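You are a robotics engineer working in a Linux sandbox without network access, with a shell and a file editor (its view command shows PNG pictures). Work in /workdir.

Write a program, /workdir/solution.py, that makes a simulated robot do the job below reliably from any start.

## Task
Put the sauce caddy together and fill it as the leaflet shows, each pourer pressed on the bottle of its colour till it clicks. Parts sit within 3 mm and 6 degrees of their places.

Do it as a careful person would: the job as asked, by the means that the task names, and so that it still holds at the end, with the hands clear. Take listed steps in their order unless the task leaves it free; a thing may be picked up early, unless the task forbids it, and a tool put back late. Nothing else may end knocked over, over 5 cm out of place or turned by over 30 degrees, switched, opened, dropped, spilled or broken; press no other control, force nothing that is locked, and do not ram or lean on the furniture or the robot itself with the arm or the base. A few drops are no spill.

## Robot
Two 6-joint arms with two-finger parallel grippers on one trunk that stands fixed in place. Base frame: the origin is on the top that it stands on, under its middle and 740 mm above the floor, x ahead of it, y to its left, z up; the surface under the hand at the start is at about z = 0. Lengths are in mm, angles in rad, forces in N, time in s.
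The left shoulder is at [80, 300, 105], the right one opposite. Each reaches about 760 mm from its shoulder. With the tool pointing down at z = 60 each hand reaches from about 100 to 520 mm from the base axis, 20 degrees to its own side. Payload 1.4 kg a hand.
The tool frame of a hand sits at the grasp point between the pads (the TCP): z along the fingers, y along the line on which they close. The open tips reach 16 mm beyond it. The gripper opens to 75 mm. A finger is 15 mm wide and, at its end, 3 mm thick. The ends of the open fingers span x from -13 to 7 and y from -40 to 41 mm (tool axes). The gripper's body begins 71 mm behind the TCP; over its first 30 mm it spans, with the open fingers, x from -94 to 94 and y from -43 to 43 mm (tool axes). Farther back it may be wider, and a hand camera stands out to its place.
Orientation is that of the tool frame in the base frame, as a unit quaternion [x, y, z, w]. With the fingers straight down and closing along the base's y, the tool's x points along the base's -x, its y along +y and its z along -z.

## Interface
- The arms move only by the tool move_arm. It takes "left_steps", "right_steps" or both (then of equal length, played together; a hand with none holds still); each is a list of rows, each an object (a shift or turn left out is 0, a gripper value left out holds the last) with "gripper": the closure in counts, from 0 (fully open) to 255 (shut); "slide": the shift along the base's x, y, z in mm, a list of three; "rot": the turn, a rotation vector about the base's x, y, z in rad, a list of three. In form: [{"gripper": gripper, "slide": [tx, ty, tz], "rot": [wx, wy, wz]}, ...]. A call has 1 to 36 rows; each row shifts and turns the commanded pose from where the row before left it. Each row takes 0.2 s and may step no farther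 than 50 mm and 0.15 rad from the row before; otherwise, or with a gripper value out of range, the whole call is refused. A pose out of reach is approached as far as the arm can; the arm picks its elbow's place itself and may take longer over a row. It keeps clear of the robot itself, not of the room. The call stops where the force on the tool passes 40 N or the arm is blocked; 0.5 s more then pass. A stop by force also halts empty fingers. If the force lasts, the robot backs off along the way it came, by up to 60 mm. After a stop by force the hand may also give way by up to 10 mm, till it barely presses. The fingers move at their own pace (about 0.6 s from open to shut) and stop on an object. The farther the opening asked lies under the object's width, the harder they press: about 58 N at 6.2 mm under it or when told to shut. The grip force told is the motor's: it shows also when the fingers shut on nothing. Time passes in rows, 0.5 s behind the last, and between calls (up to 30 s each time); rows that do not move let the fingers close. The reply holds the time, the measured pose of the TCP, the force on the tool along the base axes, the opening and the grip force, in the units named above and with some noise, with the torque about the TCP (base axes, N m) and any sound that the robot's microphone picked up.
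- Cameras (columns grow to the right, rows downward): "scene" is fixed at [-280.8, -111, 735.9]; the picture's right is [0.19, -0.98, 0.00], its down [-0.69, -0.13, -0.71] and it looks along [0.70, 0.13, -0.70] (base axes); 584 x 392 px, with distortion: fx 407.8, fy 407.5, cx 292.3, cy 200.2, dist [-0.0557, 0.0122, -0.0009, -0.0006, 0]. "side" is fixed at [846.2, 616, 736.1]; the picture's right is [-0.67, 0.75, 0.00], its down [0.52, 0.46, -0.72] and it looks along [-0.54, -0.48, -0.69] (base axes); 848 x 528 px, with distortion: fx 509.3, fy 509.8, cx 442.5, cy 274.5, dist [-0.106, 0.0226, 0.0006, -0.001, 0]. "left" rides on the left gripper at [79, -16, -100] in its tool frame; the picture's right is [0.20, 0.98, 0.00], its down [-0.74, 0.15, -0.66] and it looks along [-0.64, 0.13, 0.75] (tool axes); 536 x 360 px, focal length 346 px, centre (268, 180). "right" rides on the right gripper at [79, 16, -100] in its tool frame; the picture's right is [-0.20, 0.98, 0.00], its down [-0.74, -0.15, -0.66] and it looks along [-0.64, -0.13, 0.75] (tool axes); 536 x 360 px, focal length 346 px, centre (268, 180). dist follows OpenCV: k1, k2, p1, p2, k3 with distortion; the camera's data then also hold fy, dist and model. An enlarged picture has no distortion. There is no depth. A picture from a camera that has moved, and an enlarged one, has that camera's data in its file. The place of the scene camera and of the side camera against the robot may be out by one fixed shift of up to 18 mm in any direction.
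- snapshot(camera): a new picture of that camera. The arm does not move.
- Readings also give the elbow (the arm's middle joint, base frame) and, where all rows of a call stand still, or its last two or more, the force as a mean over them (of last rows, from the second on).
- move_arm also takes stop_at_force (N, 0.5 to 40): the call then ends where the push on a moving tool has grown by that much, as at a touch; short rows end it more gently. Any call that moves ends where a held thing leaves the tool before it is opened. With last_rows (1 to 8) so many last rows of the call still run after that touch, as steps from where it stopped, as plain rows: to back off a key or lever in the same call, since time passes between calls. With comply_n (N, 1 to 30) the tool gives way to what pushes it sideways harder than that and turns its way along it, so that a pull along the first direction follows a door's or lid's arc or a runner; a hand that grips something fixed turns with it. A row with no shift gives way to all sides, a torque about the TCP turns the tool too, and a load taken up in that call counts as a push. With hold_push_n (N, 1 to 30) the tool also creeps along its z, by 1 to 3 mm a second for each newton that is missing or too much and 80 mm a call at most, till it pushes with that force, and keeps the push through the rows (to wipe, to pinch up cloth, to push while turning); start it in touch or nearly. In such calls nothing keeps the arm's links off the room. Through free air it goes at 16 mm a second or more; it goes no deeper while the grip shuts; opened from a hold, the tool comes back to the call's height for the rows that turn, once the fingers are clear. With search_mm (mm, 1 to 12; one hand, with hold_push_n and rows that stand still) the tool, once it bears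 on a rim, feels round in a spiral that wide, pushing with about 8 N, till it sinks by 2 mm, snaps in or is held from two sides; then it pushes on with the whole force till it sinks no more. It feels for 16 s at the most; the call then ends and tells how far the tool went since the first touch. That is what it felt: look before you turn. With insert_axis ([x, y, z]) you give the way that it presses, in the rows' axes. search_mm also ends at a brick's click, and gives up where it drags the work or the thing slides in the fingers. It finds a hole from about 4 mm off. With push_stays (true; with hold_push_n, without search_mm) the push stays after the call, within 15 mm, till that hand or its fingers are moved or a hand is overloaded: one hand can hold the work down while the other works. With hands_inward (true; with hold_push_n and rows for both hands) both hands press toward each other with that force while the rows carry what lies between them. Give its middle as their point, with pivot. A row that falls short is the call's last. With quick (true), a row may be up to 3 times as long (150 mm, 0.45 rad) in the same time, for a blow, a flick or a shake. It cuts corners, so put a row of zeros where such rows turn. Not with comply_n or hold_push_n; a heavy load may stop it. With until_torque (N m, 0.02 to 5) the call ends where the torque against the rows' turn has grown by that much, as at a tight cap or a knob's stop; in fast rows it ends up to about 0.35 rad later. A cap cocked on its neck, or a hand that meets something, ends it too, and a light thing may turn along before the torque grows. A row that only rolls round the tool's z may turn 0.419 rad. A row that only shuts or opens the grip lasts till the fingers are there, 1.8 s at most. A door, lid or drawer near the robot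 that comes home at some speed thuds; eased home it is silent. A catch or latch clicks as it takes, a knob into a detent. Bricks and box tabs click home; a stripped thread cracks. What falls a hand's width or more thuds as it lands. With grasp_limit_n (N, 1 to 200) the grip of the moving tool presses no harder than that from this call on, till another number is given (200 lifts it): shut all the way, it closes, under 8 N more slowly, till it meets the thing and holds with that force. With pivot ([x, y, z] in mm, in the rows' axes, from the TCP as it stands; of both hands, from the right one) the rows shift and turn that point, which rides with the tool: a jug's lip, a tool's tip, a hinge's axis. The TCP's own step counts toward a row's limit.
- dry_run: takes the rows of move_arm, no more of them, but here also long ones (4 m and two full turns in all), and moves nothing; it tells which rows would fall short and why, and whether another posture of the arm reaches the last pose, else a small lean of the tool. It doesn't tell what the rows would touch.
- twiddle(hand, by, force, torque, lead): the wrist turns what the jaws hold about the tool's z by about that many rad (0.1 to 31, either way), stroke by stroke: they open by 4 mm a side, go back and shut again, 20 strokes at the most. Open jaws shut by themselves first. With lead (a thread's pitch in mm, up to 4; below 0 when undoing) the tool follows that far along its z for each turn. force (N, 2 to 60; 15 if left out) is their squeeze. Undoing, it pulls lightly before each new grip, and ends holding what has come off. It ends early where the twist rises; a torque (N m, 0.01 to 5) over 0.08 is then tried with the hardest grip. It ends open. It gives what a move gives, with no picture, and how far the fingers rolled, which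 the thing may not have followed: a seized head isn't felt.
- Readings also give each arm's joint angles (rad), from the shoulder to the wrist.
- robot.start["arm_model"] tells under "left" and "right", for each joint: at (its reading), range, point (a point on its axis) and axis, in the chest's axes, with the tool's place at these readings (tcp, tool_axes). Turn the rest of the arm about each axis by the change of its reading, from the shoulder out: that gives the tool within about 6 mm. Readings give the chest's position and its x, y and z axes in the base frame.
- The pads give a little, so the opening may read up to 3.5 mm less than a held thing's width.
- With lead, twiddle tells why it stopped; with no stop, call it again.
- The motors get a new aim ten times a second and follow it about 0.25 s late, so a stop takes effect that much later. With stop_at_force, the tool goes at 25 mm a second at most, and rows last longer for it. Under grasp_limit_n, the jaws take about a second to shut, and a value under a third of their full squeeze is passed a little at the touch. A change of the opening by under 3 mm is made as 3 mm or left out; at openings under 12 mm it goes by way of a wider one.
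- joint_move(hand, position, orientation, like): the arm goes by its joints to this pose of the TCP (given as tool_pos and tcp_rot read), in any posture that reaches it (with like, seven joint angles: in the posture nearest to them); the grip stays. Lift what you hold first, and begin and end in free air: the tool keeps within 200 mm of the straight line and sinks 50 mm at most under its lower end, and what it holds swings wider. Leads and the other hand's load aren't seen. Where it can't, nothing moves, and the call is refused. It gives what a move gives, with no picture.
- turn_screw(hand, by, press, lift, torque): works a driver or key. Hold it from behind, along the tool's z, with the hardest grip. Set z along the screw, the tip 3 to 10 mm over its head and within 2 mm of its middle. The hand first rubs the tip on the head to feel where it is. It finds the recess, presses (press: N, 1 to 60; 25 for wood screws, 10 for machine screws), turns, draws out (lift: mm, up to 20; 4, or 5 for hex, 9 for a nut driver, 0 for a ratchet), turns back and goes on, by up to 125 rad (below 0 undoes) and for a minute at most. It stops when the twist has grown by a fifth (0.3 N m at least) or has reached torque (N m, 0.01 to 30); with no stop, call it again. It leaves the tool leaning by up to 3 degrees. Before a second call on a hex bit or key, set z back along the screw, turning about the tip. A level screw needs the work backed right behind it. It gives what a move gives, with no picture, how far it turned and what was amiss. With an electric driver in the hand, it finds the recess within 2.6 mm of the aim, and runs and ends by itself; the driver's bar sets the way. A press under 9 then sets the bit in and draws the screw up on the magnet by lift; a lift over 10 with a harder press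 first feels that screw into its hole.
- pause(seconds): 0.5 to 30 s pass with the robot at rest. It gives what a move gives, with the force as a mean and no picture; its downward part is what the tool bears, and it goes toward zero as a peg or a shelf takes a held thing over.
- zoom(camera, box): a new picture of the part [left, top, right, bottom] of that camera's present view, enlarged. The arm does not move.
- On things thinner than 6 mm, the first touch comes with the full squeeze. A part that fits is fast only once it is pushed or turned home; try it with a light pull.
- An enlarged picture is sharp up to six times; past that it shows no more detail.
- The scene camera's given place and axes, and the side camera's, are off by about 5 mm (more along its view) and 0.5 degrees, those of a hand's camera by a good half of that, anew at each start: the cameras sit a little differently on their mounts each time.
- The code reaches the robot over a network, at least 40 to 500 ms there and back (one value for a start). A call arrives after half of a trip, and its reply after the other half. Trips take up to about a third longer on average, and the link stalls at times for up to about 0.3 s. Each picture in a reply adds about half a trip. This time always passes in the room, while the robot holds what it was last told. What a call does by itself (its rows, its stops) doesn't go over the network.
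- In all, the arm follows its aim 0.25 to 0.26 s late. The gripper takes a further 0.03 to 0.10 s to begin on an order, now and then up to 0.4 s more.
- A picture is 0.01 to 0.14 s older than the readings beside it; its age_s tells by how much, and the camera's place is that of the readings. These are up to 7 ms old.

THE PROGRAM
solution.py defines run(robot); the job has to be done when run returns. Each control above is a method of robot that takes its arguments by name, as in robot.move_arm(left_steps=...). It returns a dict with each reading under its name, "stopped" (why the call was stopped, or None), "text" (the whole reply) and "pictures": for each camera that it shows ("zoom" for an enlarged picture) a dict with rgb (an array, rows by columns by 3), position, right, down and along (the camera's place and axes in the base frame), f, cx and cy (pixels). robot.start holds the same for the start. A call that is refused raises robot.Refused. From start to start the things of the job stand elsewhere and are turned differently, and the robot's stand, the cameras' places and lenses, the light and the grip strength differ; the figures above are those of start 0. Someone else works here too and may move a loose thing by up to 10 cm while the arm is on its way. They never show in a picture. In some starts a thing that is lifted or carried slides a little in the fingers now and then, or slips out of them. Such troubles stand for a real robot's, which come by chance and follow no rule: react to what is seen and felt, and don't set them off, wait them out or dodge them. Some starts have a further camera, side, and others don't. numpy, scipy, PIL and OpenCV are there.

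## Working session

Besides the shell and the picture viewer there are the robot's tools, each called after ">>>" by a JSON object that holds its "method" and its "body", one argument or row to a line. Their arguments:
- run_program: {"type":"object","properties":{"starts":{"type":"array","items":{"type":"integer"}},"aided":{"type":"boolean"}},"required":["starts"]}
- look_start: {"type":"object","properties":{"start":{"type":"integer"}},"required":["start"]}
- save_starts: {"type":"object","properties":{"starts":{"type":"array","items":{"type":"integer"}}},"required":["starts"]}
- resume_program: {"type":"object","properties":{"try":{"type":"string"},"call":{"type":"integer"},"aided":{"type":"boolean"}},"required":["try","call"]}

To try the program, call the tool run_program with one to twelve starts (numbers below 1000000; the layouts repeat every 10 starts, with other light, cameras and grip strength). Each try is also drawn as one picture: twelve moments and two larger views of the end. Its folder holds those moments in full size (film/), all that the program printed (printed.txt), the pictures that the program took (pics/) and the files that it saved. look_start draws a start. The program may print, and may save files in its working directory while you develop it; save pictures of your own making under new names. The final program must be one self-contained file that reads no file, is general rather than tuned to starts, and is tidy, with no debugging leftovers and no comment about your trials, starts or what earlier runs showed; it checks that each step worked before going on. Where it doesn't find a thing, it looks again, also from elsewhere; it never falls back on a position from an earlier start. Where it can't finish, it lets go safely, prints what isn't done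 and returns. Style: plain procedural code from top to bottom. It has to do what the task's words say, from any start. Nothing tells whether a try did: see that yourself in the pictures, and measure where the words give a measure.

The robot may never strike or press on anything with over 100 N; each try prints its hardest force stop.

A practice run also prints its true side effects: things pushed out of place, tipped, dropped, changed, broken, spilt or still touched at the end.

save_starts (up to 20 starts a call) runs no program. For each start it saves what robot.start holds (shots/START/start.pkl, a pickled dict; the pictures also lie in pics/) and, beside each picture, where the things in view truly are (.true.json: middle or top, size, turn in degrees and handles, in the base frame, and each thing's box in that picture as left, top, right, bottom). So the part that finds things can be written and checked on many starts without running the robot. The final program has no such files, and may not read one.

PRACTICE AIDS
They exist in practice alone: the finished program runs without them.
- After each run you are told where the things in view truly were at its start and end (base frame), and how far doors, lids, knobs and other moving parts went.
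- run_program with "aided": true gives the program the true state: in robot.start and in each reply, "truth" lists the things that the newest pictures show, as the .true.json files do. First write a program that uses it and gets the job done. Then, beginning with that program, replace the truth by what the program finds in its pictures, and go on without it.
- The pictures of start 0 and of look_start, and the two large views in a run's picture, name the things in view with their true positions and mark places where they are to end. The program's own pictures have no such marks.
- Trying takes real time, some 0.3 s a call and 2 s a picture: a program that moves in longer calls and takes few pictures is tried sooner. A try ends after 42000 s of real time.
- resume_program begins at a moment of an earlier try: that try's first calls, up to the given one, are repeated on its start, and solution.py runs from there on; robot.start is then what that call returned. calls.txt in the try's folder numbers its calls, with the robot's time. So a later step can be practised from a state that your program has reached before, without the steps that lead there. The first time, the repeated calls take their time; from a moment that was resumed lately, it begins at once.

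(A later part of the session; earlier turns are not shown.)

```bash
cd /workdir && ls src runs | head -100 && wc -l src/*.py && cat build.sh lg.sh ed.py
```

```text
runs:
002_start1
003_start4
003_start6
004_start6
005_start0
005_start1
005_start16
005_start2
005_start3
005_start4
005_start5
005_start7
005_start8
005_start9
006_start4
007_start4
008_start12
008_start19
008_start4
008_start7
009_start12
010_start12
010_start21
010_start33
010_start45
010_start57
011_start25
011_start28
012_start20
012_start22
012_start23
012_start26
012_start31
012_start38
013_start29
013_start32
013_start38
014_start38
014_start40
014_start43
014_start44
014_start51
015_start38
015_start40
015_start42
015_start43
015_start44
015_start46
015_start51
016_start40
016_start42
016_start51
017_start38
017_start42
017_start45
017_start47
017_start49
017_start51
017_start56
018_start45
019_start56

src:
a_head.py
b_things.py
c_arms.py
d_belief.py
dbg.py
e_vision.py
extra_models.py
extra_peck.py
extra_probe.py
extra_servo.py
f_motion.py
g_survey.py
h_plan.py
i_skills.py
z_run.py
   136 src/a_head.py
   172 src/b_things.py
    76 src/c_arms.py
   178 src/d_belief.py
   106 src/dbg.py
   427 src/e_vision.py
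    19 src/extra_models.py
    32 src/extra_peck.py
     6 src/extra_probe.py
    31 src/extra_servo.py
   285 src/f_motion.py
   111 src/g_survey.py
   255 src/h_plan.py
   267 src/i_skills.py
   169 src/z_run.py
  2270 total
#!/bin/bash
# build.sh [dbg] [extra file]
cd /workdir/src
if [ "$1" = dbg ]; then cat [a-z]_*.py $2 dbg.py > ../solution.py; else cat [a-z]_*.py > ../solution.py; fi
cat [a-z]_*.py > ../dev/lib.py
python3 -m py_compile ../solution.py
#!/bin/bash
# lg.sh run [pattern] : log after the survey, without observations
sed -n '/< survey/,$p' /workdir/runs/$1/dbg.txt | grep -vE "  obs |[<>] (travel|view_of|line_up)|< (pick_up|set_down)|^ *File|\^\^|offset" | grep -E "${2:-.}" | sed 's/  */ /g' | cut -c1-${W:-150}
import os
os.chdir('/workdir/src')
def sub(f,a,b):
    s=open(f).read(); assert s.count(a)==1,(f,a[:60],s.count(a)); open(f,'w').write(s.replace(a,b))
def func(f,name,new):
    import re
    s=open(f).read(); m=re.search(r'^def '+name+r'\(.*?(?=^\S)',s+'#',re.S|re.M); assert m,name
    open(f,'w').write(s[:m.start()]+(new.rstrip('\n')+'\n\n\n' if new else '')+s[m.end():])
```

```bash
cd /workdir && cat src/a_head.py src/b_things.py src/c_arms.py
```

```text
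"""Put the sauce caddy together and fill it as its leaflet shows.

Lengths are in mm, angles in rad, poses are 4x4 matrices. One Kalman filter holds
where the things are and how the arms and cameras err; it is fed by fitting the
outlines of the things to the pictures. Every grasp and path is planned against it.
"""
from contextlib import contextmanager, suppress

import cv2
import numpy as np
from scipy.sparse.csgraph import dijkstra
from scipy.spatial.distance import cdist
from scipy.spatial.transform import Rotation

# ------------------------------------------------------------------ geometry

X, Y, Z = 0, 1, 2


def rot(axis, angle):
    """Poses that turn by the given angles about a coordinate axis."""
    T = np.zeros(np.shape(angle) + (4, 4))
    i, j = (axis + 1) % 3, (axis + 2) % 3
    T[..., axis, axis] = T[..., 3, 3] = 1
    T[..., i, i] = T[..., j, j] = np.cos(angle)
    T[..., j, i] = np.sin(angle)
    T[..., i, j] = -T[..., j, i]
    return T


def shift(x, y, z):
    """Poses that shift by the given lengths."""
    T = np.zeros(np.broadcast(x, y, z).shape + (4, 4)) + np.eye(4)
    T[..., 0, 3], T[..., 1, 3], T[..., 2, 3] = x, y, z
    return T


def inv(T):
    return np.linalg.inv(T)


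def length(v):
    return np.sqrt((v * v).sum(-1))


def apply(T, points):
    return points @ np.swapaxes(T[..., :3, :3], -1, -2) + T[..., None, :3, 3]


def from_step(step):
    """The pose for a step: three shifts and a rotation vector."""
    T = shift(step[..., 0], step[..., 1], step[..., 2])
    T[..., :3, :3] = Rotation.from_rotvec(step[..., 3:]).as_matrix()
    return T


def to_step(T):
    return np.concatenate([T[..., :3, 3], Rotation.from_matrix(T[..., :3, :3]).as_rotvec()], -1)


def between(A, B):
    """The step from pose A to pose B along and about the outer axes."""
    step = to_step(B @ inv(A))
    step[..., :3] = B[..., :3, 3] - A[..., :3, 3]
    return step


def stepped(T, step):
    """A pose after a step along and about the outer axes."""
    moved = from_step(step) @ T
    moved[..., :3, 3] = T[..., :3, 3] + step[..., :3]
    return moved


def glide(A, B, count):
    """Poses on the straight way from A to B, both included."""
    return stepped(A, np.linspace(0, 1, count)[:, None] * between(A, B))


def heading(T):
    return np.arctan2(T[..., 1, 0] - T[..., 0, 1], T[..., 0, 0] + T[..., 1, 1])


def lean(T):
    return np.arccos(np.clip(T[..., 2, 2], -1, 1))


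def upright(T, z=0.0):
    return shift(T[0, 3], T[1, 3], z) @ rot(Z, heading(T))


def pointing(azimuth, tilt):
    """A tool with a level closing line, its fingers tilted from straight down towards the azimuth."""
    return rot(Z, azimuth) @ rot(Y, np.pi - tilt)


def grid(*ranges):
    return np.stack(np.meshgrid(*ranges, indexing="ij"), -1).reshape(-1, len(ranges)).astype(float)


def sigmas(mm, degrees):
    return np.r_[np.broadcast_to(mm, 3), np.radians(np.broadcast_to(degrees, 3))]


def box(low, high, frame=np.eye(4)):
    """A solid is (pose, half sizes, whether it is round)."""
    low, high = np.array(low, float), np.array(high, float)
    return frame @ shift(*(low + high) / 2), abs(high - low) / 2, False


def cylinder(radius, bottom, top, frame=np.eye(4)):
    return frame @ shift(0, 0, (bottom + top) / 2), np.array([radius, radius, (top - bottom) / 2]), True


def distance(points, solid):
    frame, half, is_round = solid
    p = (points - frame[:3, 3]) @ frame[:3, :3]
    d = np.stack([length(p[:, :2]), abs(p[:, 2])], 1) - half[1:] if is_round else abs(p) - half
    return length(np.maximum(d, 0)) + np.minimum(d.max(1), 0)


def shadowed(points, eye, solid):
    """Which points the solid hides from the eye."""
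    frame, half, is_round = solid
    half = half - 0.3
    p = (points - frame[:3, 3]) @ frame[:3, :3]
    ray = (eye - points) @ frame[:3, :3] + 1e-9
    enter, leave = (-np.sign(ray) * half - p) / ray, (np.sign(ray) * half - p) / ray
    if is_round:
        square = length(ray[:, :2]) ** 2
        middle = -(p * ray)[:, :2].sum(1) / square
        chord = np.sqrt(np.maximum(middle ** 2 - (length(p[:, :2]) ** 2 - half[0] ** 2) / square, 0))
        enter[:, 0], leave[:, 0] = middle - chord, middle + chord
    return np.minimum(leave.min(1), 1) > np.maximum(enter.max(1), 0)


# ------------------------------------------------------------------ the things

# Hues as (log red/green, log blue/green) against the grey of the table.
HUES = {"red": (1.0, -0.08), "blue": (-0.38, 0.47), "yellow": (0.26, -1.12), "green": (-0.44, -0.34),
        "bamboo": (0.25, -0.58), "pine": (0.165, -0.32), "walnut": (0.36, -0.2)}


def along(lines, spacing):
    """Points along straight lines, and the direction of the line at each."""
    points, directions = [], []
    for a, b in np.array(lines, float):
        count = max(1, int(length(b - a) / spacing))
        points.append(a + (np.arange(count)[:, None] + 0.5) / count * (b - a))
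        directions.append(np.tile((b - a) / length(b - a), (count, 1)))
    return np.vstack(points), np.vstack(directions)


def prism(corners, front, back):
    """The edges of a polygon in x and z, drawn out along y."""
    lines = []
    for (x0, z0), (x1, z1) in zip(corners, corners[1:] + corners[:1]):
        lines += [((x0, y, z0), (x1, y, z1)) for y in (front, back)] + [((x0, front, z0), (x0, back, z0))]
    return lines


def rectangle(half, bottom, top):
    return [(-half, bottom), (half, bottom), (half, top), (-half, top)]


def mirrored(corners):
    return corners + [(-x, z) for x, z in reversed(corners)]


def angular_model(colour, lines, solids, skin, grasps, grip, turns):
    return dict(colour=colour, edges=along(lines, 3), solids=solids, skin=skin, paint=skin,
                grasps=np.array(grasps), grip=grip, turns=rot(Z, np.arange(turns) * 2 * np.pi / turns))


def round_model(colour, profile, rims, tiers, grasp_height, grip, painted=np.inf):
    """A thing that is round about z: its profile (radius, z), and which corners of that show as rims."""
    profile = np.array(profile, float)
    angle = np.arange(8) * np.pi / 4
    skin = np.vstack([np.c_[r * np.cos(angle), r * np.sin(angle), np.full(8, z)]
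                      for r, bottom, top in tiers for z in np.linspace(bottom, top, int((top - bottom) / 20) + 2)])
    grasps = shift(0, 0, grasp_height) @ pointing(0, np.radians(np.arange(-40, 61, 10)))
    return dict(colour=colour, profile=profile, rims=rims, solids=[cylinder(*t) for t in tiers], skin=skin,
                paint=skin[skin[:, 2] < painted], grasps=grasps, grip=grip, turns=rot(Z, np.arange(36) * np.pi / 18))


def board_grasps(places):
    """Grasps at (x, z) of a board, with tilts between the given degrees."""
    return [shift(x, 0, z) @ pointing(0, np.radians(tilt)) for x, z, least, most in places for tilt in range(least, most + 1, 5)]


def caddy_model():
    lines = prism(rectangle(93.7, 0.7, 46), -64.25, 64.25)
    solids, grasps = [box((-93.5, -64.25, 0), (93.5, 64.25, 6))], []
    for s in (-1, 1):
        lines += [((a, 56.2 * s, 46), (b, 56.2 * s, 46)) for a, b in ((-84, -35), (-24, 24), (35, 84))]
        lines += [((85.7 * s, a, 46), (85.7 * s, b, 46)) for a, b in ((-55, -5), (5, 55))]
        solids += [box((-93.5, 56.2 * s, 0), (93.5, 64.25 * s, 46)), box((85.7 * s, -64.25, 0), (93.5 * s, 64.25, 46))]
        for wall in (shift(0, 60.2 * s, 38), shift(89.5 * s, 0, 38) @ rot(Z, np.pi / 2)):
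            grasps += [wall @ pointing(way, np.radians(tilt)) for way in (0, np.pi) for tilt in range(-30, 41, 10)]
    skin = grid(np.linspace(-93.5, 93.5, 11), np.linspace(-64.25, 64.25, 8), (0, 23, 46))
    skin = skin[(abs(skin[:, :2]) > (93, 64)).any(1)]
    return angular_model("bamboo", lines, solids, skin, grasps, 8, 1)


def holder_model():
    lines, solids, grasps = prism(rectangle(60, 0.4, 4.8), -75, 75), [box((-60, -75, 0), (60, 75, 5))], []
    for s, y in grid((-1, 1), (-60, 0, 60)):
        for side in (-1, 1):
            lines += prism([(44 * s, 5), (56 * s, 5), (56 * s, 17), (44 * s, 17)], y + 3.7 * side, y + 9 * side)
            solids.append(box((44 * s, y + 3.7 * side, 5), (56 * s, y + 9 * side, 17)))
        grasps += [shift(56 * s, y, 24) @ pointing((s > 0) * np.pi, np.radians(tilt)) for tilt in range(20, 51, 5)]
    return angular_model("pine", lines, solids, grid(np.linspace(-60, 60, 7), np.linspace(-75, 75, 9), [5]), grasps, 18, 1)


def divider_model():
    lines = prism(mirrored([(59, 0.9), (59, 39.9), (4, 39.9), (4, 20.2)]), -3, 3)
    solids = [box((-59, -3, 0), (59, 3, 20)), box((-59, -3, 0), (-4, 3, 40)), box((4, -3, 0), (59, 3, 40))]
    skin = grid(np.linspace(-59, 59, 9), (-3, 3), (0, 20, 40))
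    return angular_model("walnut", lines, solids, skin, board_grasps([(-42, 35, 0, 55), (-22, 33, -20, 55), (20, 33, -20, 20)]), 6, 2)


def handle_model():
    outline = [(25.5, 0.9), (25.5, 19.7), (33.6, 19.7), (33.6, 0.9), (88.5, 0.9), (88.5, 39.6), (45, 39.6), (45, 150)]
    lines = prism(mirrored(outline), -3, 3) + prism(rectangle(33.2, 110, 135.7), -3, 3)
    solids = [box((-25.5, -3, 0), (25.5, 3, 20)), box((-88, -3, 20), (88, 3, 40)), box((-45, -3, 20), (45, 3, 110)),
              box((-45, -3, 136), (45, 3, 150))]
    for s in (-1, 1):
        solids += [box((33.5 * s, -3, 0), (88 * s, 3, 40)), box((33 * s, -3, 100), (45 * s, 3, 150))]
    skin = np.vstack([grid(np.linspace(-88, 88, 11), (-3, 3), (0, 20, 40)),
                      grid(np.linspace(-45, 45, 6), (-3, 3), (60, 80, 100, 150)), grid((-45, 45), (-3, 3), [125])])
    grasps = board_grasps([(-37, 65, 55, 65), (-37, 80, 40, 70), (-37, 95, 15, 80), (0, 143, -20, 60)])
    return angular_model("walnut", lines, solids, skin, grasps, 6, 2)


def leaflet_model():
    """The leaflet leans back from its front edge, with the wall right behind it. It has two rows of four drawings."""
    face = shift(0, -96, 0) @ rot(X, -np.pi / 6)
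    solids = [box((-210, 0, 0), (210, 60, 306), face), box((-210, -70, 0), (210, 96, 30)),
              box((-3000, 105, 0), (3000, 200, 900))]
    corners = apply(face, np.array([(x, 0, z) for x, z in rectangle(210, 0, 306)], float))
    drawings = (grid((-152, -51, 51, 152), [0], (58, 188))[:, None] + grid((-22, 0, 22), [0], (-12, 8))).reshape(-1, 3)
    paper = np.vstack([grid((-204, -101, 0, 101, 204), [0], (20, 100, 150, 228)), grid(range(-180, 181, 60), [0], (8, 143)),
                       grid((40, 110, 180), [0], [290])])
    round_it = np.vstack([grid((-235, 235), [0], (20, 80, 140, 200)), grid(range(-180, 181, 60), [0], [-25])])
    marks = [apply(face, points) for points in (drawings, paper, round_it)]
    return dict(angular_model("white", list(zip(corners, np.roll(corners, 1, 0))), solids, marks[1], [], 0, 1), marks=marks)


SAUCES = ("red", "blue", "yellow")
BOARDS = ["first divider", "second divider", "handle board"]
BOTTLES = [colour + " bottle" for colour in SAUCES]
POURERS = [colour + " pourer" for colour in SAUCES]
POTS = ["chilli pot", "pepper shaker", "toothpick pot"]
MODELS = {
    "leaflet": leaflet_model(), "caddy": caddy_model(), "holder": holder_model(),
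    "first divider": divider_model(), "second divider": divider_model(), "handle board": handle_model(),
    "chilli pot": round_model(
        "white", [(20, 0), (22, 2), (22.1, 58.4), (22.5, 58.5), (22.5, 62.5), (5, 69), (6.6, 72.9), (6.6, 76.8), (5, 78)],
        [1, 4, 7], [(22, 0, 62.5), (13, 62, 66), (6, 66, 78)], 60, 44),
    "pepper shaker": round_model(
        "black", [(20, 0), (21.9, 1.8), (21.9, 66.5), (21.2, 67), (21.2, 72.5), (20.2, 74.3), (17, 76.5), (8, 78.5)],
        [1, 2], [(22, 0, 66), (21, 65, 73), (17, 73, 76.5)], 60, 44, 60),
    "toothpick pot": round_model(
        "green", [(20, 0), (22, 1.8), (21.8, 60.2), (21.6, 60.3), (21.5, 68.7), (19.5, 70.5), (2.75, 70.5)],
        [1, 2, 6], [(21.7, 0, 68), (20, 68, 70)], 60, 44, 60),
}
for sauce in SAUCES:
    MODELS[sauce + " bottle"] = round_model(
        sauce, [(20, 0), (21.9, 2), (21.9, 66.7), (9.9, 88.8), (10, 102.5), (8.5, 104.2), (6.75, 104.2)],
        [1, 4, 6], [(22, 0, 67), (18, 67, 74), (14, 74, 81), (10, 81, 102.5)], 64, 44)
    MODELS[sauce + " pourer"] = round_model(
        sauce, [(14, 0), (14.5, 0.3), (14.55, 15.8), (13, 16.9), (5.9, 16.9), (3.5, 30.2), (2, 30.2)],
        [1, 2, 6], [(14.5, 0, 16), (3.7, 16, 30)], 19, 29)

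# Where the boards stand in their holder, and where the leaflet puts each part: (on what, pose).
# The caddy's label is on its -y side.
IN_HOLDER = dict(zip(BOARDS, shift(0, (-60, 0, 60), 5)))
SLOTS = shift((-29.5, 29.5), 0, 6) @ rot(Z, np.pi / 2)
PLACES = {"first divider": ("caddy", SLOTS[0]), "second divider": ("caddy", SLOTS[1]),
          "handle board": ("caddy", shift(0, 0, 6))}
PLACES.update({name: ("caddy", shift(x, 29.5, 6)) for name, x in zip(BOTTLES, (-59, 0, 59))})
PLACES.update({name: (bottle, shift(0, 0, 91.5)) for name, bottle in zip(POURERS, BOTTLES)})
PLACES.update({name: ("caddy", shift(x, -29.5, 6)) for name, x in zip(POTS, (-59, 0, 59))})


def outline(name, eye):
    """Points on the lines that a thing shows to an eye in its own frame, and their directions."""
    model = MODELS[name]
    if "edges" in model:
        return model["edges"]
    lines, bearing, profile = [], np.arctan2(eye[1], eye[0]), model["profile"]
    radius, height = profile[:-1].T
    flare, rise = np.diff(profile, axis=0).T
    # A stretch of the profile faces the eye where the cosine of the angle from the bearing is above its graze.
    grazes = (radius + flare * (eye[2] - height) / np.maximum(rise, 1e-6)) / length(eye[:2])
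    for k, graze in enumerate(grazes):
        if rise[k] > 4 and abs(graze) < 1:
            for a in bearing + np.arccos(graze) * np.array([-1, 1]):
                lines.append([(r * np.cos(a), r * np.sin(a), z) for r, z in profile[k:k + 2]])
        r, z = profile[k + 1]
        angle = np.linspace(0, 2 * np.pi, int(2.5 * r) + 12)
        rim = np.c_[r * np.cos(bearing + angle), r * np.sin(bearing + angle), np.full(len(angle), z)]
        facing = np.cos((angle[1:] + angle[:-1]) / 2)[:, None] > grazes[k:k + 2]
        shown = facing.any(1) if k + 1 in model["rims"] else facing[:, -1] & ~facing[:, 0]
        lines += list(zip(rim[:-1][shown], rim[1:][shown]))
    return along(lines, 2)


# ------------------------------------------------------------------ the arms

SIDE = {"left": 1.0, "right": -1.0}
OTHER = {"left": "right", "right": "left"}
LOWEST = np.array([-2.583, -1.536, 0.035, -1.536, 0.035, -2.059])
HIGHEST = np.array([3.019, 2.059, 3.054, 1.536, 3.107, 2.059])
UPPER_ARM, FOREARM, WRIST, TOOL = shift(0, 0, 264), shift(-60, 0, 245), shift(0, 0, 74.1), shift(44.2, 0, 166.1)
PARKED = {"left": np.array([-0.4, -0.5, 1.3, 1.0, 1.57, 0]), "right": np.array([0.15, -0.5, 1.2, 1.1, 1.57, 0])}

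# Balls (x, y, z, radius) that cover the upper arm, the forearm and the wrist.
LINK_BALLS = [np.array([[0, 0, z, 44] for z in (60, 110, 160, 210)] + [[0, 0, 264, 60]], float),
              np.array([[-68, 0, 22, 56], [-60, 0, 245, 46]] + [[-60, 0, z, 40] for z in (65, 110, 155, 200)], float),
              np.array([[0, 0, 37, 38], [0, 0, 74, 38], [-32, 0, 74, 36], [-62, 0, 74, 38]], float)]
STAND = [cylinder(50, 0, 90), cylinder(24, 0, 620, shift(0, 0, 64) @ rot(Y, -0.303)), cylinder(75, 640, 780, shift(-150, 0, 0))]
for side in SIDE.values():
    STAND += [box((22, 300 * side - 102, 0), (98, 300 * side + 102, 20)), cylinder(50, 0, 140, shift(65, 300 * side, 0))]


def hand_balls(hand, opening):
    """Balls that cover the fingers, the gripper's body and its camera, in the tool frame."""
    balls = []
    for z in (14, 8, 1, -7, -16, -26, -37, -49, -61):
        r = np.interp(-z, (-16, 0, 20, 40, 60), (1.6, 3, 5.5, 9, 13))
        heel = np.interp(-z, (-16, 0, 20, 40, 55, 62), (-6, -20, -37, -57, -80, -97)) + r
        for x in np.linspace(7 - r, heel, int((7 - r - heel) / max(9, 1.6 * r)) + 2):
            balls += [[x, s * (opening / 2 + r), z, r] for s in (-1, 1)]
    balls += [[x, y, -83, 13] for x in (-84, -64, -44, -24, -6) for y in (-33, -11, 11, 33)]
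    balls += [[-44, 0, -108, 31], [-44, 0, -132, 31], [-80, 0, -102, 16], [86, -18 * SIDE[hand], -108, 19]]
    return np.array(balls + [[x, -0.2 * SIDE[hand] * x, -108, 8] for x in (-5, 10, 25, 40, 55, 68)])


def link_poses(hand, q):
    """Upper arm, forearm, wrist and tool at the joint angles q."""
    s = SIDE[hand]
    upper = shift(60, 300 * s, 105) @ rot(Z, -s * q[..., 0]) @ shift(20, 0, 0) @ rot(Y, q[..., 1])
    fore = upper @ UPPER_ARM @ rot(Y, q[..., 2])
    wrist = fore @ FOREARM @ rot(Y, q[..., 3])
    return upper, fore, wrist, wrist @ WRIST @ rot(X, -s * (q[..., 4] - np.pi / 2)) @ rot(Z, -s * q[..., 5]) @ TOOL


def tool_at(hand, q):
    return link_poses(hand, q)[3]


def angles_for(hand, T):
    """The joint angles that put the tool at T, and the mm of reach left over."""
    s, upper, fore = SIDE[hand], UPPER_ARM[2, 3], length(FOREARM[:3, 3])
    centre = (T @ inv(TOOL))[..., :3, 3] - (60, 300 * s, 105)
    bearing = np.arctan2(centre[..., 1], centre[..., 0])
    M = rot(Z, -bearing) @ T
    pitch = np.arctan2(M[..., 0, 2], M[..., 2, 2]) % (2 * np.pi)
    out = length(centre[..., :2]) - 20 - WRIST[2, 3] * np.sin(pitch)
    up = centre[..., 2] - WRIST[2, 3] * np.cos(pitch)
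    bend = np.arccos(np.clip((out ** 2 + up ** 2 - upper ** 2 - fore ** 2) / (2 * upper * fore), -1, 1))
    shoulder = np.arctan2(out, up) - np.arctan2(fore * np.sin(bend), upper + fore * np.cos(bend))
    elbow = bend + np.arctan2(-FOREARM[0, 3], FOREARM[2, 3])
    q = [-s * bearing, shoulder, elbow, pitch - shoulder - elbow,
         np.pi / 2 + s * np.arcsin(np.clip(M[..., 1, 2], -1, 1)), -s * np.arctan2(M[..., 1, 0], M[..., 1, 1])]
    return np.stack(q, -1), upper + fore - np.hypot(out, up)


def joint_loads(hand, q):
    """The torques (N m) that the arm's weight puts on its joints."""
    upper, fore, wrist, tool = link_poses(hand, q)
    centre = (wrist @ WRIST)[:3, 3]
    joints = [(upper[:3, 1], upper[:3, 3]), (fore[:3, 1], fore[:3, 3]), (wrist[:3, 1], wrist[:3, 3]),
              (-SIDE[hand] * wrist[:3, 0], centre), (-SIDE[hand] * tool[:3, 2], centre)]
    places = np.array([upper @ (0, 0, 132, 1), fore @ (-54, 0, 121, 1), wrist @ (0, 0, 64, 1), tool @ (-44, 0, -100, 1)])[:, :3]
    weights = np.array([14.4, 9.6, 8.5, 6.9]) / 1000
    loads = [0.0]
    for j, (axis, point) in enumerate(joints):
        lever = weights[min(j, 3):] @ (places[min(j, 3):] - point)
        loads.append(axis[1] * lever[0] - axis[0] * lever[1])
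    return np.array(loads)
```

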